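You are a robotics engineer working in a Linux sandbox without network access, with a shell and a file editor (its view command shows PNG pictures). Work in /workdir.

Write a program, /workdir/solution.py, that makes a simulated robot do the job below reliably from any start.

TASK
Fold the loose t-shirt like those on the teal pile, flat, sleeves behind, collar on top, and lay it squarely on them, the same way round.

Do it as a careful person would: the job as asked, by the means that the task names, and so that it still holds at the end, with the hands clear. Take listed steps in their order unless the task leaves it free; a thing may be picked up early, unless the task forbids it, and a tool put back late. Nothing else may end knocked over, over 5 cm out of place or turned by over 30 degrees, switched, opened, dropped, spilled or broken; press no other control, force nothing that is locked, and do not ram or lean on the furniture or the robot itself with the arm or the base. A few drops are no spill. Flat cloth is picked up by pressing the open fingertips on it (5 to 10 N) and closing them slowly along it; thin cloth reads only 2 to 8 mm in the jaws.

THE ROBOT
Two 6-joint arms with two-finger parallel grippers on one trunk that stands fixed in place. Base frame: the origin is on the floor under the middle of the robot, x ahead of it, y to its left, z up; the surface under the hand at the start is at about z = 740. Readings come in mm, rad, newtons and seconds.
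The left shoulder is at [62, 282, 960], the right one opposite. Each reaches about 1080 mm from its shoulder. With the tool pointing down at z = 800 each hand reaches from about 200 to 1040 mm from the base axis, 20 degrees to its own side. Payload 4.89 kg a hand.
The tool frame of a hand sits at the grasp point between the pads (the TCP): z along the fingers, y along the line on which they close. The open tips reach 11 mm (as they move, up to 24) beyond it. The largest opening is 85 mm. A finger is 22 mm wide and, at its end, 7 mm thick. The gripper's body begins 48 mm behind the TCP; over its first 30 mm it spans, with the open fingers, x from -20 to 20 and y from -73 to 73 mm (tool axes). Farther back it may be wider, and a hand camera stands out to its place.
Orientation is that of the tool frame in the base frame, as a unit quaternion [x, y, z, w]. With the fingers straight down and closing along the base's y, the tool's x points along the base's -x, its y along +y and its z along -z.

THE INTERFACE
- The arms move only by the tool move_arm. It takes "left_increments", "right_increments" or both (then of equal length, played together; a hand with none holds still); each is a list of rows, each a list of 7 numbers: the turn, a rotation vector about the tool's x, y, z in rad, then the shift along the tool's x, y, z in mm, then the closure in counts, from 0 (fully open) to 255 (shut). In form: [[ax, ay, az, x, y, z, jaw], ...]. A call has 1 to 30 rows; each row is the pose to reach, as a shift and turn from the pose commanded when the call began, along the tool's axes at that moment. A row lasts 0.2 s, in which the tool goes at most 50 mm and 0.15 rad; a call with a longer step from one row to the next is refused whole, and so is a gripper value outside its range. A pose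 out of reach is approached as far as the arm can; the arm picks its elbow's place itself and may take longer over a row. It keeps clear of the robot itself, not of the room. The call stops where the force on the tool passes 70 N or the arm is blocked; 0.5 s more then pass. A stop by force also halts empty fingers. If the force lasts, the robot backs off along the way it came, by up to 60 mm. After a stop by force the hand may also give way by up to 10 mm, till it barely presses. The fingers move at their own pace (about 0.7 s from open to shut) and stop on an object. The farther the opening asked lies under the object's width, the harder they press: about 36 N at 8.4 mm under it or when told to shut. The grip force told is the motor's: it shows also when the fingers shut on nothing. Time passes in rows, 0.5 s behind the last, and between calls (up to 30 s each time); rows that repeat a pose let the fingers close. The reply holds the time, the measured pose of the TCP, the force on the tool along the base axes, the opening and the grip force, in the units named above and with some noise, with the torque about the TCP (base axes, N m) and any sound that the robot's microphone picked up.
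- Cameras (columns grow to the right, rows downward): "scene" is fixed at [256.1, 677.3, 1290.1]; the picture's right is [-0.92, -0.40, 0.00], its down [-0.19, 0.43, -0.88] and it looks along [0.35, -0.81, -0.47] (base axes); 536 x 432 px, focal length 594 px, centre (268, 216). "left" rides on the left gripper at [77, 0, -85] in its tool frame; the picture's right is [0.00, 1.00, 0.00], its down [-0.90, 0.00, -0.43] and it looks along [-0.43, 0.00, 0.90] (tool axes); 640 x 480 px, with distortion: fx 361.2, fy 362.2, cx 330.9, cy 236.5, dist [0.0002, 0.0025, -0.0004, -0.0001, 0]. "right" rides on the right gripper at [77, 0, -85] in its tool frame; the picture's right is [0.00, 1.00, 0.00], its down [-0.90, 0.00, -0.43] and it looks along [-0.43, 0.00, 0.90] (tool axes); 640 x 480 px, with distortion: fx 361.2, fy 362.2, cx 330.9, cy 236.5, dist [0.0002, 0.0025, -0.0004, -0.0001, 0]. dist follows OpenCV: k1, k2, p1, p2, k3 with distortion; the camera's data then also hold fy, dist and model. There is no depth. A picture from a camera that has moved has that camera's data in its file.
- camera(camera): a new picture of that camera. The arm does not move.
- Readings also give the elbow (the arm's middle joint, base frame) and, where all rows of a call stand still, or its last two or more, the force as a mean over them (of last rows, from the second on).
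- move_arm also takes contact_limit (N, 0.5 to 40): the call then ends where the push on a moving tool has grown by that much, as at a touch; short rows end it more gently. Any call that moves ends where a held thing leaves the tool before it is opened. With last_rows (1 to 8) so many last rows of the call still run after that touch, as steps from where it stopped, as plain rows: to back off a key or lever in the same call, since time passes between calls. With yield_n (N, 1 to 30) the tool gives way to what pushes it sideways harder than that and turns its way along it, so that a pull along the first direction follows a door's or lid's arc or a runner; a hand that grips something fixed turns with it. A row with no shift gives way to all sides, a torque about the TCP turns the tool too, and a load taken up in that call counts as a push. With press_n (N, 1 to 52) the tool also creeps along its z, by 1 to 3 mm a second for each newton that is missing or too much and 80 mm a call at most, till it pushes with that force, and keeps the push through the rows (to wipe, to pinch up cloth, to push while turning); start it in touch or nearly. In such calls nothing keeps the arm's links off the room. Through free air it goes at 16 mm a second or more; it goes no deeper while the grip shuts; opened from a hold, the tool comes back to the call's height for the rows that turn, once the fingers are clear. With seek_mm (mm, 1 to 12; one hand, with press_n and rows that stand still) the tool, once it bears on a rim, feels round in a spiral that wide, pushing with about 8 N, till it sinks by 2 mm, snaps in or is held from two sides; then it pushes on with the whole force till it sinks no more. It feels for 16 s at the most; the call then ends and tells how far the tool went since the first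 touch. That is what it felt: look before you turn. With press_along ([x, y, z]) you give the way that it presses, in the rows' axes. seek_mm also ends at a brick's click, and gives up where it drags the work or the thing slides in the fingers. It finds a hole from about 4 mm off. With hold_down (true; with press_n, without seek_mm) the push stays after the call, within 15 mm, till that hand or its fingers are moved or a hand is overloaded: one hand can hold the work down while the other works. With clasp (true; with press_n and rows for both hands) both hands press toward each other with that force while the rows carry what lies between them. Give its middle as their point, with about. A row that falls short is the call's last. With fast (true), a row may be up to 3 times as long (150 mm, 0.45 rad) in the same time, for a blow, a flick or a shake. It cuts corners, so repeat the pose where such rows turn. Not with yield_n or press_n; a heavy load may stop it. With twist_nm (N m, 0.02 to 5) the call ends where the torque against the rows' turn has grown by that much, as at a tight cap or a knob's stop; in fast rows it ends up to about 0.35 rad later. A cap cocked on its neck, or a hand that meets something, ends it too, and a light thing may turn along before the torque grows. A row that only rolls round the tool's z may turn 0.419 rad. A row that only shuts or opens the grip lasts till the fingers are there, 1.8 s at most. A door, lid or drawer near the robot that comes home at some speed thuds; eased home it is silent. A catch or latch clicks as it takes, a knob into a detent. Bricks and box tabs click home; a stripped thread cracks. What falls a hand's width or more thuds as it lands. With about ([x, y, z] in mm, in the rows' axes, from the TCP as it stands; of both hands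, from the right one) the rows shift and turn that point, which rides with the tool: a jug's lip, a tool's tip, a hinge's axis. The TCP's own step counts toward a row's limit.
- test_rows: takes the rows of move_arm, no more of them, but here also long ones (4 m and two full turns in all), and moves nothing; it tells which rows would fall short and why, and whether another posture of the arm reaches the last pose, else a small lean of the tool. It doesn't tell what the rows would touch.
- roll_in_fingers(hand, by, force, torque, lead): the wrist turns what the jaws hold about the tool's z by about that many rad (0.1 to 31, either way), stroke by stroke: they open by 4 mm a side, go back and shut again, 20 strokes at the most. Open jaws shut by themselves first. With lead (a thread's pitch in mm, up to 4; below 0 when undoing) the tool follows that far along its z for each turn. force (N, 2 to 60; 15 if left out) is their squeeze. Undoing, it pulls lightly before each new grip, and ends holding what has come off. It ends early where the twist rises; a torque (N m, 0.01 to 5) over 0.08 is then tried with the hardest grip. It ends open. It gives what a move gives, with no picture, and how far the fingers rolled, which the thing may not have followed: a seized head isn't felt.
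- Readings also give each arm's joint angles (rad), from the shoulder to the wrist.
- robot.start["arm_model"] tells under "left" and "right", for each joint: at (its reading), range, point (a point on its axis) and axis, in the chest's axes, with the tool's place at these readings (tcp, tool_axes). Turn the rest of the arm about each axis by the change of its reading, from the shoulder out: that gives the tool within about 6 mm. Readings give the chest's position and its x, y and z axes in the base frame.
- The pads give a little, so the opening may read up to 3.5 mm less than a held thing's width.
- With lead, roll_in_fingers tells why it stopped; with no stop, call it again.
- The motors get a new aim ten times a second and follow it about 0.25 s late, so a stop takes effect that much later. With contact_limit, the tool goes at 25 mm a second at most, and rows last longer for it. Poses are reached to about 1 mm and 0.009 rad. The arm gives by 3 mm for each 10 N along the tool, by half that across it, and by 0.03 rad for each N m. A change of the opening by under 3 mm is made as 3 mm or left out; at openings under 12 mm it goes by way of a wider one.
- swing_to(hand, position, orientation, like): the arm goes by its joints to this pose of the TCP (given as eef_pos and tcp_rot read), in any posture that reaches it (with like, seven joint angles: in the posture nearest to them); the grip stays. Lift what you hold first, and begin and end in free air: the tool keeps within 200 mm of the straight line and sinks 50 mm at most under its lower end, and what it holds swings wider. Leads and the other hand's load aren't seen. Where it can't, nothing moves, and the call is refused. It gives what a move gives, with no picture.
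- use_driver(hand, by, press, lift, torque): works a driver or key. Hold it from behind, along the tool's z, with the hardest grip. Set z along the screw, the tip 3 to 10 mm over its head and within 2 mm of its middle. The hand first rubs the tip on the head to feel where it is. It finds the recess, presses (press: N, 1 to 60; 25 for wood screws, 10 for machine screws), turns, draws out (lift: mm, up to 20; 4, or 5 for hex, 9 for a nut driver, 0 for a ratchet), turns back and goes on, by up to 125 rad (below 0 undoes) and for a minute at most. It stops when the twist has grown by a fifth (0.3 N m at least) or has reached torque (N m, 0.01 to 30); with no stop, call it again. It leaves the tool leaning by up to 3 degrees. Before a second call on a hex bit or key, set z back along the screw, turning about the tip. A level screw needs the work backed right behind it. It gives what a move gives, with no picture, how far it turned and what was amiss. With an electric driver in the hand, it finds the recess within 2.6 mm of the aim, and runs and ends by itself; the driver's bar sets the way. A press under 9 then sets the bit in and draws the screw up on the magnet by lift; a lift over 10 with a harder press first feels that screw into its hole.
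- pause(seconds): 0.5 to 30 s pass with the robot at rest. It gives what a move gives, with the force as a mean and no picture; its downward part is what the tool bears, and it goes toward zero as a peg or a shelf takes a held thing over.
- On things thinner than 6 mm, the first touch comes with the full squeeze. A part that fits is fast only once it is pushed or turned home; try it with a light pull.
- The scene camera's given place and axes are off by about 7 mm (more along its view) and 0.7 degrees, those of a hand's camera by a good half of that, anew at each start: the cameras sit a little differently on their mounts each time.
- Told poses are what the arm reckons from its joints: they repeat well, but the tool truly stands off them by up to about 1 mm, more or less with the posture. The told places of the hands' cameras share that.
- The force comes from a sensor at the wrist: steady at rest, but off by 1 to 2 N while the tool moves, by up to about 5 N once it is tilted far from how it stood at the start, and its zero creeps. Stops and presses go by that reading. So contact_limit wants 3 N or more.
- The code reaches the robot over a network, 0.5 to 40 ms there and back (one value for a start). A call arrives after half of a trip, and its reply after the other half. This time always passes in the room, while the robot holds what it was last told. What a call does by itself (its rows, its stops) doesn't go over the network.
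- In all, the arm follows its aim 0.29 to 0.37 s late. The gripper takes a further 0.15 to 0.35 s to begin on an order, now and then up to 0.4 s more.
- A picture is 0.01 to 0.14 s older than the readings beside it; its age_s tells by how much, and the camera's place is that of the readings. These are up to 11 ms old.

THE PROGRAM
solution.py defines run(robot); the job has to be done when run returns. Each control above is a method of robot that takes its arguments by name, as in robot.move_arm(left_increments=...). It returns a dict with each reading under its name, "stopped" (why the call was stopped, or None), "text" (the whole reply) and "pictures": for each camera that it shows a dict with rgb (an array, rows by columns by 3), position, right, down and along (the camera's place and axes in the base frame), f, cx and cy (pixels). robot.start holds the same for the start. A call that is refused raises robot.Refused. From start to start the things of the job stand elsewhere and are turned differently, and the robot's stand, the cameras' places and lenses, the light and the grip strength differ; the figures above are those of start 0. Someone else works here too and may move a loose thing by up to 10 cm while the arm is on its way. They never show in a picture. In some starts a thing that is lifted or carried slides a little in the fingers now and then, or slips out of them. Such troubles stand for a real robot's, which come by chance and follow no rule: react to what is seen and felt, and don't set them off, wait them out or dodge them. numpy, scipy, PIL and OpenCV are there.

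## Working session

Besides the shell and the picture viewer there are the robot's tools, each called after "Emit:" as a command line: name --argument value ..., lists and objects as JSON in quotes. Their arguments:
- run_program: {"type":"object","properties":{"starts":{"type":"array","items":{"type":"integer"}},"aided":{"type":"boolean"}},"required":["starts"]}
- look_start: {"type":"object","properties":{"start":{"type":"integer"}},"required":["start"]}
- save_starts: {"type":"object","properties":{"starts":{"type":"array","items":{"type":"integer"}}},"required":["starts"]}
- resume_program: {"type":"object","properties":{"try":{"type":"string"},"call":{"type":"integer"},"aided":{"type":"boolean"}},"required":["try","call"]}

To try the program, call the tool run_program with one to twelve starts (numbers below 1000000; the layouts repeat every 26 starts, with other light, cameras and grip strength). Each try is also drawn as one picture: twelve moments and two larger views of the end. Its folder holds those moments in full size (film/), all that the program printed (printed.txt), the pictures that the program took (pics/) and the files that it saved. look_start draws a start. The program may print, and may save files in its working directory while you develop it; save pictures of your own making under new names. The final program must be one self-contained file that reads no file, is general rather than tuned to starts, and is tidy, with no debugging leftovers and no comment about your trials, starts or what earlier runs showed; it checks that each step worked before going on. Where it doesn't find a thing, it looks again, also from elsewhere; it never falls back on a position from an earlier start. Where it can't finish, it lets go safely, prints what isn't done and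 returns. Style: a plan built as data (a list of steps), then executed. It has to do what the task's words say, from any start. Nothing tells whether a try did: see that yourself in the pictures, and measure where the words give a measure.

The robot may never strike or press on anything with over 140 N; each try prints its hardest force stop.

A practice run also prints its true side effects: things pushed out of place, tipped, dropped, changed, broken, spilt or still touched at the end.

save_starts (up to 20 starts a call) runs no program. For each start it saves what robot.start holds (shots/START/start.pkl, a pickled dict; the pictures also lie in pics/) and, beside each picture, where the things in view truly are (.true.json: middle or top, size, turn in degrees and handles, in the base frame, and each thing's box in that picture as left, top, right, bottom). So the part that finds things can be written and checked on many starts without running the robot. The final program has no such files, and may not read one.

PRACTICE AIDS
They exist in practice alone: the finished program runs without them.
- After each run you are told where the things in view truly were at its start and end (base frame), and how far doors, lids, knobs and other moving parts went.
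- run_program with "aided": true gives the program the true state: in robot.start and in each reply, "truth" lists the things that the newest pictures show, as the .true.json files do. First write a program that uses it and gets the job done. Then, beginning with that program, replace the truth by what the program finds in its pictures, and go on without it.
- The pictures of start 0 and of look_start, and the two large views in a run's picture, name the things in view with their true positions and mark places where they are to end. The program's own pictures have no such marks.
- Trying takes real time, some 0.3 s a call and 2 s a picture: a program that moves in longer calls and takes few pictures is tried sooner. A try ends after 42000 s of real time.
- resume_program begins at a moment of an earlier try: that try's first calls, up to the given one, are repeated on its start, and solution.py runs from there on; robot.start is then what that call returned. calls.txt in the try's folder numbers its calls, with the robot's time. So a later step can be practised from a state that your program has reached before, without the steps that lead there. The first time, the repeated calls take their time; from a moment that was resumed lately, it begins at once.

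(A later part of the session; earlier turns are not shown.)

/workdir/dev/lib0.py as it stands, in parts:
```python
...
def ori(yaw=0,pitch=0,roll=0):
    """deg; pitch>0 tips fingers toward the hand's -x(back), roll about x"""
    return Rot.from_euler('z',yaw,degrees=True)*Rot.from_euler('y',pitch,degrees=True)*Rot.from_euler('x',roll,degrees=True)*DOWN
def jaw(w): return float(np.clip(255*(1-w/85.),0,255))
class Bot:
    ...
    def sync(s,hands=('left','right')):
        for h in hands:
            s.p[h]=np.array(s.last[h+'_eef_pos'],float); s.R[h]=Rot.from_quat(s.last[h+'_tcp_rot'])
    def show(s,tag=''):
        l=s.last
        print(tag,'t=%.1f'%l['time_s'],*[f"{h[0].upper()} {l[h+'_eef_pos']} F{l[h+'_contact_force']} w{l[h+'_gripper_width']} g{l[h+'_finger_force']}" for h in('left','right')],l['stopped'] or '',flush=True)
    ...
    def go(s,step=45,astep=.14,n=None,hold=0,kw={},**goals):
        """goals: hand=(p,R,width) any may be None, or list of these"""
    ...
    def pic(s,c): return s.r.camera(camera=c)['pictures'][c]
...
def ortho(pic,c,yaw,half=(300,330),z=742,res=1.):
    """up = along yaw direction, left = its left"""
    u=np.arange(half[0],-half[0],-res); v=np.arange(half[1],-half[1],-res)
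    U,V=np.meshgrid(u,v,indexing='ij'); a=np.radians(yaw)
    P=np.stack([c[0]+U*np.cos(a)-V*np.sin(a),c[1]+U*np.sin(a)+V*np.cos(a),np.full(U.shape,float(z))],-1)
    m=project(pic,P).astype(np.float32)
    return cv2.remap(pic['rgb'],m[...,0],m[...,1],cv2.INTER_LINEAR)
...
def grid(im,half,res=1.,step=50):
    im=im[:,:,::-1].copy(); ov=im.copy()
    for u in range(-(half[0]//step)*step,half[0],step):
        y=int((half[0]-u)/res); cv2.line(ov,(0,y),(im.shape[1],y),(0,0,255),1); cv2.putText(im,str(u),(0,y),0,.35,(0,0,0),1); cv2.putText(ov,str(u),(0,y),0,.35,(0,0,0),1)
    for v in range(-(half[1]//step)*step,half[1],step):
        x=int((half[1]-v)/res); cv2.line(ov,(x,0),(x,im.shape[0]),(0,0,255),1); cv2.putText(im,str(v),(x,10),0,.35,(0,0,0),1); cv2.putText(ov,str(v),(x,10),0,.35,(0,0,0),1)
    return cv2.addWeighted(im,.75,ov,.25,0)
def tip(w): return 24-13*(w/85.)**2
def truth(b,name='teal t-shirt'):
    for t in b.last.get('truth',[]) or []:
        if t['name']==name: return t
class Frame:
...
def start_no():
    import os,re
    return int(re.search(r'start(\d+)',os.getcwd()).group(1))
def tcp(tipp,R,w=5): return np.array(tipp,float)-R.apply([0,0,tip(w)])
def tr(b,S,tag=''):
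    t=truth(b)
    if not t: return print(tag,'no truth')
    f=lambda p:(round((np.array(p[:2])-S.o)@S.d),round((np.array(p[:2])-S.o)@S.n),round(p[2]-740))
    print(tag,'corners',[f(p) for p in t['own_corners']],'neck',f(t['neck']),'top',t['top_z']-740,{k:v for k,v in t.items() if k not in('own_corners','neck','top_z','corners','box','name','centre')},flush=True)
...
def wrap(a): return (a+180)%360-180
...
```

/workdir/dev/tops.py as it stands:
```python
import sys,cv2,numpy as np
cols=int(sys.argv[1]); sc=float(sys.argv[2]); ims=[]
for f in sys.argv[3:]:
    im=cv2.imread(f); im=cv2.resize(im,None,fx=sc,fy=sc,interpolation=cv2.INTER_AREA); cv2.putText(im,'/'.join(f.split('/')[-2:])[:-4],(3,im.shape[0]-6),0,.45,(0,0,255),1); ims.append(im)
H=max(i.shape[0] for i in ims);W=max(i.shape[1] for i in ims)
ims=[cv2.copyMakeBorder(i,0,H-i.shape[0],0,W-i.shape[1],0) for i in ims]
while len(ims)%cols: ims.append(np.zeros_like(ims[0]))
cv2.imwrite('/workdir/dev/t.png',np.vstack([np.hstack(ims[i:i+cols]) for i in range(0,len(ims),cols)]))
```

```bash
cd /workdir; python3 dev/tops.py 6 0.62 $(for s in 0 2 3 5 8 9; do echo runs/007_start$s/side1.png; done) $(for s in 0 2 3 5 9 11; do echo runs/007_start$s/side-1.png; done) $(for s in 0 2 3 5 9 4; do echo runs/007_start$s/half.png; done)
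```

```text
(no output)
```

View /workdir/dev/t.png

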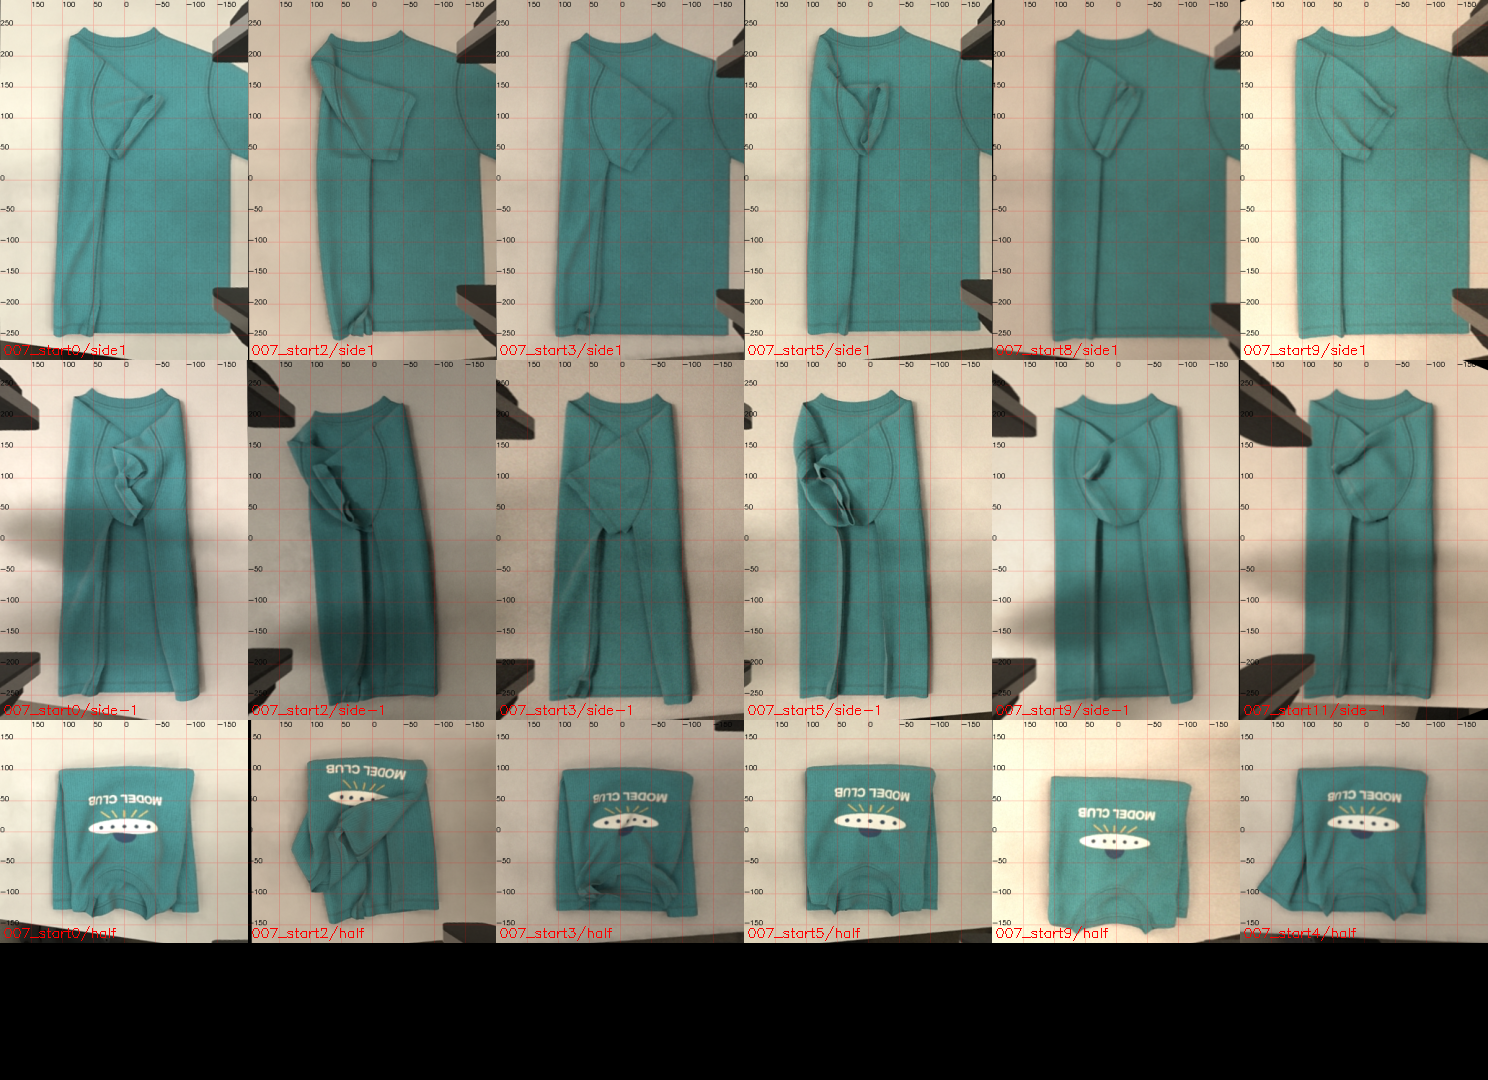

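```bash
cd /workdir; cat > solution.py <<'E'
import sys,os,time
def run(robot):
    exec(open('/workdir/dev/lib0.py').read(),globals())
    b=Bot(robot)
    def test(**g):
        a={}
        for h,L in g.items():
            Ri=b.R[h].inv(); a[h+'_increments']=[[*map(float,(Ri*R).as_rotvec()),*map(float,Ri.apply(np.array(p)-b.p[h])),170.] for p,R in L]
        t=time.time(); r=robot.test_rows(**a); print(round(time.time()-t,1),{k:v for k,v in r.items() if k!='pictures'})
    test(left=[([400,0,900],ori(-45)),([242,-249,900],ori(0)),([242,-249,765],ori(0))],right=[([600,-300,900],ori(0)),([607,-330,900],ori(30)),([607,-330,765],ori(30))])
    test(left=[([400,0,900],ori(-90)),([242,-249,900],ori(-179)),([242,-249,765],ori(-179))],right=[([600,-300,900],ori(0)),([607,-330,900],ori(30)),([607,-330,765],ori(30))])
    test(right=[([500,-411,1050],ori(-90)),([300,-411,850],ori(-90)),([259,-411,810],ori(-90))])
    test(right=[([500,-411,1050],ori(-90)),([1100,-411,850],ori(-90))])
    test(right=[([500,-411,1050],ori(-90))])
    r=b.go(right=([259,-411,860],ori(-90),None)); print(r['text'][:500],r['stopped'])
E
```

```text
(no output)
```

Emit:
run_program --starts '[0]' --aided true

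```text
start 0: the program ran to its end; ended at 3 s after 6 calls; force stops 0; side effects: none; picture: runs/008_start0/film.png
truly, at the start (base frame, mm): teal t-shirt middle [540.0, 103.0, 742.0], its own corners (two of the hem, then the upper outer ends) [[310.0, -115.0, 742.0], [256.0, 246.0, 742.0], [625.0, 393.0, 743.0], [706.0, -150.0, 743.0]], the middle of its top edge [761.0, 136.0, 742.0], 100% lying open; folded teal t-shirt middle [463.0, -438.0, 771.0], turned -67.0 degrees; folded teal t-shirt middle [470.0, -429.0, 750.0], turned -69.0 degrees
truly, at the end (base frame, mm): teal t-shirt middle [540.0, 103.0, 742.0], its own corners (two of the hem, then the upper outer ends) [[310.0, -115.0, 742.0], [256.0, 246.0, 742.0], [625.0, 393.0, 743.0], [706.0, -150.0, 743.0]], the middle of its top edge [761.0, 136.0, 742.0], 100% lying open; folded teal t-shirt middle [463.0, -438.0, 771.0], turned -67.0 degrees; folded teal t-shirt middle [470.0, -429.0, 750.0], turned -69.0 degrees
 244.0, 21.0], 'yaw': -67.0, 'tilt': 0, 'foot_top_z': [761.0, 781.0]}, {'name': 'folded teal t-shirt', 'centre': [470.0, -429.0, 750.0], 'size': [215.0, 244.0, 21.0], 'yaw': -69.0, 'tilt': 0, 'foot_top_z': [738.0, 762.0]}]}
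0.3 {'stopped': None, 'text': 'right hand would fall short: row 2 (row 2: joint 3 at its end (1 is at the shoulder); short by 138.0 mm and 0.0 rad; no clear posture reaches the last pose from here)', 'right hand would fall short': 'row 2 (row 2: joint 3 at its end (1 is at the shoulder); short by 138.0 mm and 0.0 rad; no clear posture reaches the last pose from here)', 'truth': [{'name': 'teal t-shirt', 'centre': [540.0, 103.0, 742.0], 'corners': [[256.0, 246.0, 742.0], [310.0, -115.0, 742.0], [706.0, -150.0, 743.0], [625.0, 393.0, 743.0]], 'top_z': 747.0, 'own_corners': [[310.0, -115.0, 742.0], [256.0, 246.0, 742.0], [625.0, 393.0, 743.0], [706.0, -150.0, 743.0]], 'lies_open': 1.0, 'neck': [761.0, 136.0, 742.0]}, {'name': 'folded teal t-shirt', 'centre': [463.0, -438.0, 771.0], 'size': [215.0, 244.0, 21.0], 'yaw': -67.0, 'tilt': 0, 'foot_top_z': [761.0, 781.0]}, {'name': 'folded teal t-shirt', 'centre': [470.0, -429.0, 750.0], 'size': [215.0, 244.0, 21.0], 'yaw': -69.0, 'tilt': 0, 'foot_top_z': [738.0, 762.0]}]}
0.2 {'stopped': None, 'text': 'every row is in reach', 'every row is in reach': '', 'truth': [{'name': 'teal t-shirt', 'centre': [540.0, 103.0, 742.0], 'corners': [[256.0, 246.0, 742.0], [310.0, -115.0, 742.0], [706.0, -150.0, 743.0], [625.0, 393.0, 743.0]], 'top_z': 747.0, 'own_corners': [[310.0, -115.0, 742.0], [256.0, 246.0, 742.0], [625.0, 393.0, 743.0], [706.0, -150.0, 743.0]], 'lies_open': 1.0, 'neck': [761.0, 136.0, 742.0]}, {'name': 'folded teal t-shirt', 'centre': [463.0, -438.0, 771.0], 'size': [215.0, 244.0, 21.0], 'yaw': -67.0, 'tilt': 0, 'foot_top_z': [761.0, 781.0]}, {'name': 'folded teal t-shirt', 'centre': [470.0, -429.0, 750.0], 'size': [215.0, 244.0, 21.0], 'yaw': -69.0, 'tilt': 0, 'foot_top_z': [738.0, 762.0]}]}
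time_s: 3.5
left_eef_pos: [654.8, 293.8, 993.9]
left_tcp_rot: [0.0, 1.0, 0.0, 0.0]
left_contact_force: [-0.1, 0.3, 0.0]
left_moment: [-0.04, 0.0, 0.01]
left_gripper_width: 85.1
left_finger_force: 0.0
left_joint angles: [-0.012, 0.295, 0.0, 1.614, 1.909, 1.571, -0.012]
left_elbow: [183.9, 415.1, 1367.1]
right_eef_pos: [264.5, -405.7, 864.2]
right_tcp_rot: [0.695, 0.719, 0.003, 0.0]
right_contact_force: [0.2, 0.1, -0.1]
right_moment: [0.0, 0.06, 0.01]
right_gripper_width: 85.1
right_finger_force:  None
```

```bash
cd /workdir; cut -c1-420 runs/008_start0/printed.txt | head -3 | sed "s/'truth.*//"; tail -n 12 runs/008_start0/printed.txt | head -0
```

```text
1.5 {'stopped': None, 'text': 'left hand would fall short: row 2, 3 (row 2: the arm would meet the other arm; short by 20.0 mm and 0.052 rad; another posture of the arm reaches the last pose)\nright hand would fall short: row 3 (row 3: the arm would meet the other arm; short by 124.0 mm and 0.0 rad; another posture of the arm reaches the last pose)', 'left hand would fall short': 'row 2, 3 (row 2: the arm would meet 
0.4 {'stopped': None, 'text': 'every row is in reach', 'every row is in reach': '', 
0.4 {'stopped': None, 'text': "right hand would fall short: row 3 (row 3: the arm would meet the robot's body; short by 47.0 mm and 0.0 rad; another posture of the arm reaches the last pose)", 'right hand would fall short': "row 3 (row 3: the arm would meet the robot's body; short by 47.0 mm and 0.0 rad; another posture of the arm reaches the last pose)", 
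```

```bash
cd /workdir; cat > dev/v2.py <<'E'
exec(open('/workdir/dev/lib0.py').read(),globals())
import builtins
LOG=open('log.txt','a')
def print(*a,**k): builtins.print(*a,file=LOG,flush=True)
def unit(a): return np.array([np.cos(np.radians(a)),np.sin(np.radians(a))])
class Fr(Frame):
    def __init__(s,o,yaw): s.o=np.array(o[:2],float); s.yaw=yaw; s.d=unit(yaw); s.n=unit(yaw+90)
def inc(b,h,L):
    Ri=b.R[h].inv(); return [[*map(float,(Ri*R).as_rotvec()),*map(float,Ri.apply(np.array(p)-b.p[h])),float(j)] for p,R,j in L]
def heading(h,R):
    """yaw on the branch that the wrist can hold"""
    y=R.apply([0,1,0]); a=np.degrees(np.arctan2(-y[0],y[1]))
    return (a+240)%360-240 if h=='left' else (a+120)%360-120
def via(b,h,p,R,j):
    a0,a1=heading(h,b.R[h]),heading(h,R)
    return [((b.p[h]+np.array(p))/2,ori((a0+a1)/2),j),(np.array(p,float),R,j)]
def fits(b,paths):
    r=b.r.test_rows(**{h+'_increments':inc(b,h,L) for h,L in paths.items()})
    ok='short' not in r['text']
    if not ok: print('  no:',r['text'][:150].replace('\n',' '))
    return ok
_rows=Bot.rows
def rows(s,paths,**kw):
    r=_rows(s,paths,**kw)
    for h in paths:
        e=np.linalg.norm(np.array(r[h+'_eef_pos'])-s.p[h])
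        if e>7: print('SHORT',h,round(e)); s.sync(paths)
    return r
Bot.rows=rows
def W(j): return 85*(1-j/255)
def travel(b,**g):
    b.go(**{h:[(p,R,W(j)) for p,R,j in via(b,h,p_,R_,b.j[h] if w is None else jaw(w))] for h,(p_,R_,w) in g.items()},step=49,astep=.148)
def teal(rgb):
    f=cv2.GaussianBlur(rgb.astype(np.float32),(0,0),.8); return ((f[...,1]-f[...,0])/(f.sum(-1)+25)>.075).astype(np.uint8)
def look(b,S,name,u=250,half=(290,200),hand='left',v=0,z=748,other=True,hgt=330):
    sg=1 if hand=='left' else -1; o='right' if hand=='left' else 'left'
    g={hand:(S(u,v+sg*70,hgt),ori(S.yaw-sg*90),85)}
    if other: g[o]=([480,-sg*400,960],ori(sg*90),None)
    travel(b,**g)
    p=b.pic(hand); im=ortho(p,S(u,v),S.yaw,half,z); cv2.imwrite(name+'.png',grid(im,half)); tr(b,S,name)
    m=teal(im); n,lab=cv2.connectedComponents(m); k=np.bincount(lab[half[0]-80:half[0]+80,half[1]-60:half[1]+60].ravel())[1:].argmax()+1
    r,c=np.nonzero(lab==k); return np.c_[u+half[0]-r,v+half[1]-c].astype(float)
def ext(P,axis,at,sign,wid=8):
    q=P[np.abs(P[:,1-axis]-at)<wid]; return sign*np.max(sign*q[:,axis])
def grab(b,g,press=6,thick=3,n=5):
    b.go(**{h:([p[0],p[1],740+tip(w)+thick+2],R,w) for h,(p,q,R,w) in g.items()},step=35)
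    b.go(**{h:(None,None,None) for h in g},n=3,kw=dict(press_n=press)); b.show('press')
    b.go(**{h:([q[0],q[1],b.p[h][2]],None,0) for h,(p,q,R,w) in g.items()},n=n,hold=1,kw=dict(press_n=press)); b.show('shut')
def fold(b,S,options,line,zend=20,knock=0,hk=.75,N=12,wo=30,press=6,thick=3,zup=70):
    """options: list of (grips,tilt); grips: hand -> (edge uv, normal, w, tool yaw, inset, end offset uv, yaw share)"""
    P0,n=map(np.array,line); n3=S(*n)-S(0,0); ax=np.cross(n3,[0,0,1])
    for grips,tilt in options:
        g={};paths={};outs={};test={}
        for h,(e,ang,w,yaw,ins,off,ys) in grips.items():
            m=unit(ang); o=np.array(e)-m*ins; i=o-m*(w-2); dy=ys*wrap(2*(np.degrees(np.arctan2(n[1],n[0]))-ang))
            g[h]=(S(*(o-m*w/2)),S(*i),ori(S.yaw+yaw),w); l=(i-P0)@n; paths[h]=[]
            for k in np.arange(1,N+1)/N:
                a=np.pi*k; R=Rot.from_rotvec(ax*np.radians(tilt)*k)*ori(S.yaw+yaw+dy*k)
                uv=i+n*(l*np.cos(a)-l)+np.array(off)*k; paths[h].append((tcp(S(*uv,2+hk*l*np.sin(a)+(zend-2)*k),R),R,255))
            m2=S(*(m-2*(m@n)*n))-S(0,0); p=paths[h][-1][0]; up=np.array([0,0,1.])
            if knock: outs[h]=[p+m2*knock/2+up*(4+wo/2*np.sin(np.radians(tilt))),p+m2*knock+up*(8+wo/2*np.sin(np.radians(tilt))),p+m2*knock+up*60]
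            else: outs[h]=[p-R.apply([0,0,20])+5*up,p-R.apply([0,0,40])+10*up,p-R.apply([0,0,40])+40*up]
            test[h]=via(b,h,g[h][0]+[0,0,zup+24],g[h][2],170)+[(g[h][0]+[0,0,24],g[h][2],170)]+paths[h][2::3]+[(q,R,170) for q in outs[h][1:]]
        if fits(b,test): break
    print('fold tilt',tilt,{h:x[0] for h,x in grips.items()})
    travel(b,**{h:(p+[0,0,zup+24],R,w) for h,(p,q,R,w) in g.items()})
    b.pic('left');b.pic('right')
    grab(b,g,press,thick)
    b.rows(paths); b.show('over')
    b.go(**{h:(None,None,wo) for h in g})
    b.go(**{h:[(q,None,None) for q in outs[h]] for h in g},step=25)
def side(b,S,sg,kind,w,tilt,knock,second):
    (e,ang,off,ys)={'C':((333,248),116,(6,18),.8),'T':((398,250),60,(0,6),1)}[kind]
    hs,hh=('left','right') if sg>0 else ('right','left')
    def G(hs,hh): return {hs:((e[0],sg*e[1]),sg*ang,w,sg*(ang-90),7,(off[0],sg*off[1]),ys),hh:((22,sg*182),sg*90,30,180,7,(0,sg*6),1)}
    opts=[(G(*a),t) for t in ([tilt,tilt*.7,tilt*.4,0] if tilt else [0]) for a in((hs,hh),(hh,hs))]
    fold(b,S,opts,((0,sg*103),(0,sg)),knock=knock,zend=26 if second else 20)
def half(b,S,P,w=32,tilt=30,knock=35):
    vl,vr=ext(P,1,440,1),ext(P,1,440,-1); u0=ext(P,0,0,-1); g={}
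    for h,v,yaw in(('left',vl-24,-90),('right',vr+24,90)): g[h]=((ext(P,0,v,1,2),v),0,w,yaw,8,(0,0),1)
    un=ext(P,0,(vl+vr)/2,1,3); print('strip',vl,vr,u0,un,[ext(P,1,u,s) for u in(20,240) for s in(1,-1)],g)
    fold(b,S,[(g,t) for t in ([tilt,tilt*.7,tilt*.4,0] if tilt else [0])],(((u0+un)/2-2,0),(1,0)),zend=28,knock=knock,N=18,hk=.7,thick=8)
def transfer(b,S,P,T,mode,w=40,ins=-2,lean0=0):
    vl,vr=ext(P,1,190,1),ext(P,1,190,-1); vm=(vl+vr)/2; ua,ub=ext(P,0,vm+60,1),ext(P,0,vm-60,1); uc=ext(P,0,vm,1); u0=ext(P,0,vm,-1)
    yaw=S.yaw-np.degrees(np.arctan2(ua-ub,120)); print('packet',vl,vr,ua,uc,ub,u0,yaw-S.yaw)
    K=Fr(S(uc,vm),yaw); R0=ori(yaw+90); g={'right':(K(-ins-w/2,0),K(-ins-w+5,0),R0,w)}
    travel(b,left=([450,430,1000],ori(-90),None),right=(g['right'][0]+[0,0,110],R0,w)); b.pic('right')
    grab(b,g,7,10,6); b.pic('right'); b.pic('scene')
    top=41; d=ins+w-5; ue=-122+d-12   # end of the grip, pile frame
    i=K(-d,0); Rend=ori(T.yaw-90); ax=np.r_[T.n,0]
    for lean in(lean0,-8,-15,-22,-30):
        if lean>lean0: continue
        Rl=lambda k:Rot.from_rotvec(-ax*np.radians(lean)*k)*Rend
        if mode=='hang':
            H=290
            A=[(K(-d+10,0,70),R0),(K(-d+10,0,160),R0),(K(-d+10,0,H),R0)]
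            q=T(150,0,H); Bp=[(A[-1][0]+(q-A[-1][0])*k,ori(yaw+90+(T.yaw-yaw-180)*k)) for k in(.25,.5,.75,1)]
            C=[(T(150,0,top+200),Rend),(T(60,0,top+175),Rl(.2)),(T(-20,0,top+115),Rl(.6)),(T(ue+15,0,top+55),Rl(1)),(T(ue,0,top+24),Rl(1))]
        else:
            H={'low':105,'mid':170}[mode]
            A=[(K(-d+20,0,H*.6),R0),(K(-d+50,0,H),R0)]
            p0=A[-1][0];p3=T(170,0,H);p1=p0+np.r_[K.d,0]*170;p2=p3+np.r_[T.d,0]*170
            Bp=[((1-k)**3*p0+3*k*(1-k)**2*p1+3*k*k*(1-k)*p2+k**3*p3,ori(yaw+90+(T.yaw-yaw-180)*k)) for k in np.arange(1,9)/8]
            C=[(T(60,0,min(H,150)),Rl(.3)),(T(-20,0,min(H,120)),Rl(.6)),(T(ue+15,0,top+45),Rl(1)),(T(ue,0,top+24),Rl(1))]
        A,Bp,C=[[(tcp(p,R),R,0) for p,R in L] for L in(A,Bp,C)]
        pe,Re,_=C[-1]; O=[pe+np.r_[T.d,0]*-12+[0,0,14],pe+np.r_[T.d,0]*-12+[0,0,70]]
        if fits(b,{'right':[(p,R,255) for p,R,_ in A+Bp+C]+[(o,Re,170) for o in O]}): break
    print('transfer',mode,'lean',lean)
    b.go(right=A,step=28); b.show('lift'); b.pic('scene'); b.pic('left')
    b.go(right=Bp,step=35,hold=2); b.show('carry'); b.pic('scene'); b.pic('right'); tr(b,T,'carry')
    b.go(right=C,step=22); b.show('laid'); b.pic('scene'); b.pic('right'); tr(b,T,'laid')
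    b.go(right=(None,None,36)); b.go(right=[(o,None,None) for o in O],step=25)
    b.go(right=(T(0,0,200),Rend,None))
    travel(b,right=(T(30,0,260),ori(T.yaw,22),85)); p=b.pic('right'); b.pic('scene'); tr(b,T,'end')
    cv2.imwrite('end.png',grid(ortho(p,T(0,0),T.yaw,(180,200),795),(180,200))); print([t for t in b.last['truth'] if 'folded' in t['name']])
def pile(b):
    t=max((t for t in b.last['truth'] if 'folded' in t['name']),key=lambda t:t['centre'][2]); return Fr(t['centre'],t['yaw']+90)
E
cat > solution.py <<'E'
import sys,os,time
def run(robot):
    exec(open('/workdir/dev/v2.py').read(),globals())
    b=Bot(robot); S=Frame(truth(b)); V=start_no()%12; T=pile(b); t0=time.time()
    kind,w,tilt,knock=[('C',26,35,0),('C',32,35,0),('C',26,35,35),('C',32,35,35),('C',26,0,35),('C',32,0,35),
                       ('T',26,35,0),('T',32,35,0),('T',26,35,35),('T',32,35,35),('T',26,0,35),('T',32,0,35)][V]
    mode=['hang','low','mid'][V%3]; tw,ins=[(40,-3),(48,6)][(V//3)%2]
    print('variant',kind,w,tilt,knock,mode,tw,ins)
    travel(b,left=([520,260,1150],ori(-90),85),right=([480,-430,1100],ori(0,20),85)); b.pic('left'); b.pic('right')
    travel(b,left=([520,420,1050],ori(-90),85),right=([520,-200,1150],ori(90),85)); b.pic('left'); b.pic('right')
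    for sg in(1,-1):
        side(b,S,sg,kind,w,tilt,knock,sg<0)
        P=look(b,S,'side%d'%sg); print(time.time()-t0)
        if sg>0:
            S=Fr(S(0,4),S.yaw)
    half(b,S,P,32,[30,0][V%2],35)
    P=look(b,S,'half',u=130,half=(180,200),z=752); b.pic('scene'); print(time.time()-t0)
    transfer(b,S,P,T,mode,tw,ins); print(time.time()-t0)
E
python3 -c "
import os;os.chdir('/tmp');exec(open('/workdir/dev/v2.py').read())"
```

```text
(no output)
```

Emit:
run_program --starts '[12,13,14,15,16,17,18,19,20,21,22,23]' --aided true

```text
start 12: the program ran to its end; ended at 90 s after 66 calls; force stops 0; side effects: none; picture: runs/009_start12/film.png
truly, at the start (base frame, mm): teal t-shirt middle [595.0, 33.0, 742.0], its own corners (two of the hem, then the upper outer ends) [[336.0, -150.0, 742.0], [335.0, 214.0, 742.0], [721.0, 308.0, 743.0], [723.0, -241.0, 743.0]], the middle of its top edge [819.0, 34.0, 742.0], 100% lying open; folded teal t-shirt middle [534.0, -489.0, 771.0], turned -60.0 degrees; folded teal t-shirt middle [539.0, -480.0, 750.0], turned -62.0 degrees
truly, at the end (base frame, mm): teal t-shirt middle [559.0, -477.0, 802.0], its own corners (two of the hem, then the upper outer ends) [[606.0, -350.0, 741.0], [660.0, -428.0, 743.0], [619.0, -442.0, 810.0], [616.0, -441.0, 798.0]], the middle of its top edge [633.0, -471.0, 818.0], 21% lying open; folded teal t-shirt middle [534.0, -489.0, 771.0], turned -60.0 degrees; folded teal t-shirt middle [539.0, -480.0, 750.0], turned -62.0 degrees

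start 13: the program ran to its end; ended at 90 s after 72 calls; force stops 0; side effects: none; picture: runs/009_start13/film.png
truly, at the start (base frame, mm): teal t-shirt middle [531.0, 144.0, 742.0], its own corners (two of the hem, then the upper outer ends) [[280.0, -50.0, 742.0], [263.0, 314.0, 742.0], [645.0, 424.0, 743.0], [670.0, -125.0, 743.0]], the middle of its top edge [755.0, 154.0, 742.0], 100% lying open; folded teal t-shirt middle [365.0, -282.0, 771.0], turned -98.0 degrees; folded teal t-shirt middle [374.0, -286.0, 750.0], turned -100.0 degrees
truly, at the end (base frame, mm): teal t-shirt middle [350.0, -272.0, 794.0], its own corners (two of the hem, then the upper outer ends) [[467.0, -278.0, 791.0], [467.0, -310.0, 799.0], [367.0, -266.0, 794.0], [332.0, -266.0, 792.0]], the middle of its top edge [456.0, -251.0, 792.0], 27% lying open; folded teal t-shirt middle [364.0, -282.0, 771.0], turned -98.0 degrees

start 14: the program ran to its end; ended at 89 s after 69 calls; force stops 0; side effects: none; picture: runs/009_start14/film.png
truly, at the start (base frame, mm): teal t-shirt middle [517.0, 92.0, 742.0], its own corners (two of the hem, then the upper outer ends) [[241.0, -65.0, 742.0], [276.0, 298.0, 742.0], [670.0, 353.0, 743.0], [617.0, -193.0, 743.0]], the middle of its top edge [740.0, 71.0, 742.0], 100% lying open; folded teal t-shirt middle [476.0, -411.0, 771.0], turned -78.0 degrees; folded teal t-shirt middle [487.0, -398.0, 750.0], turned -81.0 degrees
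truly, at the end (base frame, mm): teal t-shirt middle [460.0, -420.0, 796.0], its own corners (two of the hem, then the upper outer ends) [[567.0, -379.0, 800.0], [574.0, -428.0, 796.0], [462.0, -450.0, 800.0], [412.0, -393.0, 807.0]], the middle of its top edge [577.0, -401.0, 797.0], 24% lying open; folded teal t-shirt middle [476.0, -411.0, 771.0], turned -78.0 degrees; folded teal t-shirt middle [487.0, -398.0, 750.0], turned -81.0 degrees

start 15: the program ran to its end; ended at 90 s after 70 calls; force stops 0; side effects: none; picture: runs/009_start15/film.png
truly, at the start (base frame, mm): teal t-shirt middle [494.0, 63.0, 742.0], its own corners (two of the hem, then the upper outer ends) [[208.0, -76.0, 742.0], [267.0, 284.0, 742.0], [663.0, 313.0, 743.0], [575.0, -228.0, 743.0]], the middle of its top edge [715.0, 27.0, 742.0], 100% lying open; folded teal t-shirt middle [470.0, -423.0, 771.0], turned -102.0 degrees; folded teal t-shirt middle [479.0, -426.0, 750.0], turned -104.0 degrees
truly, at the end (base frame, mm): teal t-shirt middle [499.0, -430.0, 800.0], its own corners (two of the hem, then the upper outer ends) [[588.0, -365.0, 783.0], [602.0, -469.0, 767.0], [570.0, -545.0, 742.0], [587.0, -354.0, 786.0]], the middle of its top edge [561.0, -464.0, 811.0], 25% lying open; folded teal t-shirt middle [470.0, -423.0, 771.0], turned -102.0 degrees; folded teal t-shirt middle [479.0, -426.0, 750.0], turned -104.0 degrees

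start 16: the program ran to its end; ended at 84 s after 66 calls; force stops 0; side effects: none; picture: runs/009_start16/film.png
truly, at the start (base frame, mm): teal t-shirt middle [625.0, 76.0, 742.0], its own corners (two of the hem, then the upper outer ends) [[391.0, -138.0, 742.0], [344.0, 223.0, 742.0], [715.0, 365.0, 743.0], [786.0, -180.0, 743.0]], the middle of its top edge [847.0, 105.0, 742.0], 100% lying open; folded teal t-shirt middle [474.0, -428.0, 771.0], turned -71.0 degrees; folded teal t-shirt middle [483.0, -415.0, 750.0], turned -74.0 degrees
truly, at the end (base frame, mm): teal t-shirt middle [486.0, -418.0, 795.0], its own corners (two of the hem, then the upper outer ends) [[600.0, -351.0, 785.0], [620.0, -405.0, 775.0], [491.0, -366.0, 791.0], [449.0, -383.0, 790.0]], the middle of its top edge [562.0, -396.0, 794.0], 26% lying open; folded teal t-shirt middle [474.0, -428.0, 771.0], turned -71.0 degrees; folded teal t-shirt middle [483.0, -415.0, 750.0], turned -74.0 degrees

start 17: the program ran to its end; ended at 89 s after 70 calls; force stops 0; side effects: none; picture: runs/009_start17/film.png
truly, at the start (base frame, mm): teal t-shirt middle [603.0, 85.0, 742.0], its own corners (two of the hem, then the upper outer ends) [[367.0, -127.0, 742.0], [323.0, 235.0, 742.0], [696.0, 373.0, 743.0], [762.0, -172.0, 743.0]], the middle of its top edge [825.0, 112.0, 742.0], 100% lying open; folded teal t-shirt middle [531.0, -425.0, 771.0], turned -89.0 degrees; folded teal t-shirt middle [540.0, -421.0, 750.0], turned -91.0 degrees
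truly, at the end (base frame, mm): teal t-shirt middle [565.0, -408.0, 784.0], its own corners (two of the hem, then the upper outer ends) [[645.0, -554.0, 759.0], [605.0, -532.0, 795.0], [578.0, -452.0, 789.0], [673.0, -311.0, 741.0]], the middle of its top edge [629.0, -314.0, 778.0], 37% lying open; folded teal t-shirt middle [529.0, -425.0, 771.0], turned -89.0 degrees; folded teal t-shirt middle [538.0, -421.0, 750.0], turned -91.0 degrees

start 18: the program ran to its end; ended at 93 s after 71 calls; force stops 0; side effects: none; picture: runs/009_start18/film.png
truly, at the start (base frame, mm): teal t-shirt middle [555.0, 44.0, 742.0], its own corners (two of the hem, then the upper outer ends) [[270.0, -96.0, 742.0], [327.0, 264.0, 742.0], [723.0, 295.0, 743.0], [637.0, -247.0, 743.0]], the middle of its top edge [776.0, 9.0, 742.0], 100% lying open; folded teal t-shirt middle [523.0, -460.0, 771.0], turned -110.0 degrees; folded teal t-shirt middle [533.0, -459.0, 750.0], turned -112.0 degrees
truly, at the end (base frame, mm): teal t-shirt middle [511.0, -457.0, 799.0], its own corners (two of the hem, then the upper outer ends) [[634.0, -490.0, 796.0], [616.0, -530.0, 807.0], [508.0, -435.0, 811.0], [514.0, -435.0, 800.0]], the middle of its top edge [609.0, -498.0, 821.0], 23% lying open; folded teal t-shirt middle [523.0, -460.0, 771.0], turned -110.0 degrees; folded teal t-shirt middle [533.0, -459.0, 750.0], turned -112.0 degrees

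start 19: the program ran to its end; ended at 88 s after 70 calls; force stops 0; side effects: none; picture: runs/009_start19/film.png
truly, at the start (base frame, mm): teal t-shirt middle [547.0, 79.0, 742.0], its own corners (two of the hem, then the upper outer ends) [[318.0, -141.0, 742.0], [262.0, 220.0, 742.0], [630.0, 370.0, 743.0], [714.0, -172.0, 743.0]], the middle of its top edge [768.0, 114.0, 742.0], 100% lying open; folded teal t-shirt middle [436.0, -426.0, 771.0], turned -92.0 degrees; folded teal t-shirt middle [445.0, -424.0, 750.0], turned -94.0 degrees
truly, at the end (base frame, mm): teal t-shirt middle [421.0, -424.0, 795.0], its own corners (two of the hem, then the upper outer ends) [[541.0, -415.0, 797.0], [537.0, -458.0, 797.0], [407.0, -413.0, 802.0], [424.0, -392.0, 799.0]], the middle of its top edge [523.0, -431.0, 787.0], 24% lying open; folded teal t-shirt middle [436.0, -426.0, 771.0], turned -92.0 degrees

start 20: the program ran to its end; ended at 94 s after 74 calls; force stops 0; side effects: none; picture: runs/009_start20/film.png
truly, at the start (base frame, mm): teal t-shirt middle [491.0, 147.0, 742.0], its own corners (two of the hem, then the upper outer ends) [[230.0, -34.0, 742.0], [233.0, 331.0, 743.0], [620.0, 420.0, 743.0], [616.0, -128.0, 743.0]], the middle of its top edge [715.0, 145.0, 742.0], 100% lying open; folded teal t-shirt middle [480.0, -384.0, 771.0], turned -75.0 degrees; folded teal t-shirt middle [490.0, -371.0, 750.0], turned -78.0 degrees
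truly, at the end (base frame, mm): teal t-shirt middle [477.0, -378.0, 798.0], its own corners (two of the hem, then the upper outer ends) [[573.0, -319.0, 783.0], [581.0, -419.0, 801.0], [490.0, -361.0, 821.0], [462.0, -345.0, 782.0]], the middle of its top edge [564.0, -301.0, 783.0], 26% lying open; folded teal t-shirt middle [480.0, -384.0, 771.0], turned -75.0 degrees; folded teal t-shirt middle [490.0, -371.0, 750.0], turned -78.0 degrees

start 21: the program ran to its end; ended at 89 s after 70 calls; force stops 0; side effects: none; picture: runs/009_start21/film.png
truly, at the start (base frame, mm): teal t-shirt middle [547.0, 34.0, 742.0], its own corners (two of the hem, then the upper outer ends) [[260.0, -101.0, 742.0], [322.0, 258.0, 742.0], [719.0, 283.0, 743.0], [625.0, -258.0, 743.0]], the middle of its top edge [768.0, -4.0, 742.0], 100% lying open; folded teal t-shirt middle [478.0, -435.0, 771.0], turned -106.0 degrees; folded teal t-shirt middle [487.0, -435.0, 750.0], turned -109.0 degrees
truly, at the end (base frame, mm): teal t-shirt middle [490.0, -437.0, 800.0], its own corners (two of the hem, then the upper outer ends) [[600.0, -462.0, 808.0], [615.0, -504.0, 755.0], [519.0, -448.0, 802.0], [469.0, -409.0, 792.0]], the middle of its top edge [566.0, -482.0, 837.0], 23% lying open; folded teal t-shirt middle [478.0, -435.0, 771.0], turned -106.0 degrees; folded teal t-shirt middle [487.0, -435.0, 750.0], turned -109.0 degrees

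start 22: the program ran to its end; ended at 89 s after 66 calls; force stops 0; side effects: none; picture: runs/009_start22/film.png
truly, at the start (base frame, mm): teal t-shirt middle [569.0, 25.0, 742.0], its own corners (two of the hem, then the upper outer ends) [[324.0, -177.0, 742.0], [296.0, 187.0, 742.0], [674.0, 308.0, 743.0], [717.0, -239.0, 743.0]], the middle of its top edge [792.0, 42.0, 742.0], 100% lying open; folded teal t-shirt middle [431.0, -419.0, 771.0], turned -64.0 degrees; folded teal t-shirt middle [439.0, -410.0, 750.0], turned -67.0 degrees
truly, at the end (base frame, mm): teal t-shirt middle [417.0, -426.0, 796.0], its own corners (two of the hem, then the upper outer ends) [[509.0, -354.0, 795.0], [523.0, -391.0, 799.0], [416.0, -454.0, 797.0], [373.0, -382.0, 790.0]], the middle of its top edge [520.0, -376.0, 794.0], 24% lying open; folded teal t-shirt middle [431.0, -419.0, 771.0], turned -64.0 degrees

start 23: the program ran to its end; ended at 96 s after 71 calls; force stops 0; side effects: none; picture: runs/009_start23/film.png
truly, at the start (base frame, mm): teal t-shirt middle [547.0, 162.0, 742.0], its own corners (two of the hem, then the upper outer ends) [[270.0, 6.0, 742.0], [307.0, 369.0, 742.0], [700.0, 423.0, 743.0], [646.0, -124.0, 743.0]], the middle of its top edge [770.0, 140.0, 742.0], 100% lying open; folded teal t-shirt middle [513.0, -363.0, 771.0], turned -113.0 degrees; folded teal t-shirt middle [523.0, -359.0, 750.0], turned -115.0 degrees
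truly, at the end (base frame, mm): teal t-shirt middle [521.0, -352.0, 799.0], its own corners (two of the hem, then the upper outer ends) [[610.0, -366.0, 799.0], [640.0, -387.0, 797.0], [533.0, -404.0, 796.0], [510.0, -285.0, 801.0]], the middle of its top edge [611.0, -377.0, 794.0], 22% lying open; folded teal t-shirt middle [513.0, -363.0, 771.0], turned -113.0 degrees; folded teal t-shirt middle [523.0, -359.0, 750.0], turned -115.0 degrees
```

```bash
cd /workdir; python3 dev/tops.py 6 0.62 $(for s in 12 13 14 15 16 17; do echo runs/009_start$s/half.png; done) $(for s in 12 13 14 15 16 17; do echo runs/009_start$s/end.png; done) $(for s in 18 19 20 21 22 23; do echo runs/009_start$s/half.png; done) $(for s in 18 19 20 21 22 23; do echo runs/009_start$s/end.png; done); cp dev/t.png dev/t2.png;  python3 dev/tops.py 6 0.62 $(for s in $(seq 12 23); do echo runs/009_start$s/side-1.png; done); for s in $(seq 12 23); do echo $s $(grep -h '^variant' runs/009_start$s/log.txt | cut -c9-) '|' $(grep '^shut' runs/009_start$s/log.txt | grep -o ' w[0-9.]*' | tr -d '\n') '| tilt' $(grep '^fold' runs/009_start$s/log.txt | cut -d' ' -f3) $(grep -o 'lean.*' runs/009_start$s/log.txt|tail -1) '| top' $(grep -E '^(side|half|end)' runs/009_start$s/log.txt | grep -o 'top [0-9]*' | cut -c5-) $(grep -cE 'SHORT|STOP' runs/009_start$s/log.txt); done
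```

```text
12 C 26 35 0 hang 40 -3 | w3.2 w4.0 w4.0 w3.6 w2.3 w1.2 w85.2 w4.8 | tilt 35 35 30 lean 0 | top 26 38 57 102 0
13 C 32 35 0 low 40 -3 | w5.5 w4.8 w4.5 w3.5 w2.5 w3.2 w85.2 w4.5 | tilt 35 35 0 lean -30 | top 42 34 48 79 0
14 C 26 35 35 mid 40 -3 | w3.6 w4.0 w4.3 w3.6 w2.3 w2.0 w85.1 w7.3 | tilt 35 35 0 lean 0 | top 32 42 40 84 0
15 C 32 35 35 hang 48 6 | w3.6 w3.6 w3.1 w3.6 w2.4 w2.9 w84.8 w4.0 | tilt 35 35 0 lean -30 | top 39 48 40 113 0
16 C 26 0 35 low 48 6 | w4.3 w4.0 w4.0 w3.6 w1.6 w2.4 w85.2 w4.0 | tilt 0 0 30 lean 0 | top 27 48 41 86 0
17 C 32 0 35 mid 48 6 | w3.2 w4.8 w3.2 w4.1 w3.6 w3.6 w85.2 w7.1 | tilt 0 0 0 lean -30 | top 39 43 46 82 0
18 T 26 35 0 hang 40 -3 | w1.9 w3.5 w3.5 w1.6 w2.6 w3.8 w85.1 w6.4 | tilt 35 35 21.0 lean -30 | top 32 42 40 93 0
19 T 32 35 0 low 40 -3 | w3.6 w3.6 w4.4 w2.8 w2.0 w4.8 w85.2 w8.0 | tilt 35 35 0 lean -30 | top 32 42 44 86 0
20 T 26 35 35 mid 40 -3 | w2.0 w3.6 w2.0 w3.6 w3.2 w2.8 w84.8 w8.0 | tilt 35 35 0 lean -30 | top 40 39 55 95 0
21 T 32 35 35 hang 48 6 | w2.7 w3.5 w2.4 w1.9 w3.2 w2.4 w85.3 w4.1 | tilt 35 35 0 lean -30 | top 36 47 45 98 0
22 T 26 0 35 low 48 6 | w1.5 w4.9 w3.4 w1.9 w2.3 w3.0 w85.1 w6.8 | tilt 0 0 30 lean 0 | top 41 38 37 83 0
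23 T 32 0 35 mid 48 6 | w4.0 w3.6 w4.3 w3.6 w2.4 w6.0 w85.2 w7.6 | tilt 0 0 0 lean -30 | top 41 43 39 97 1
```

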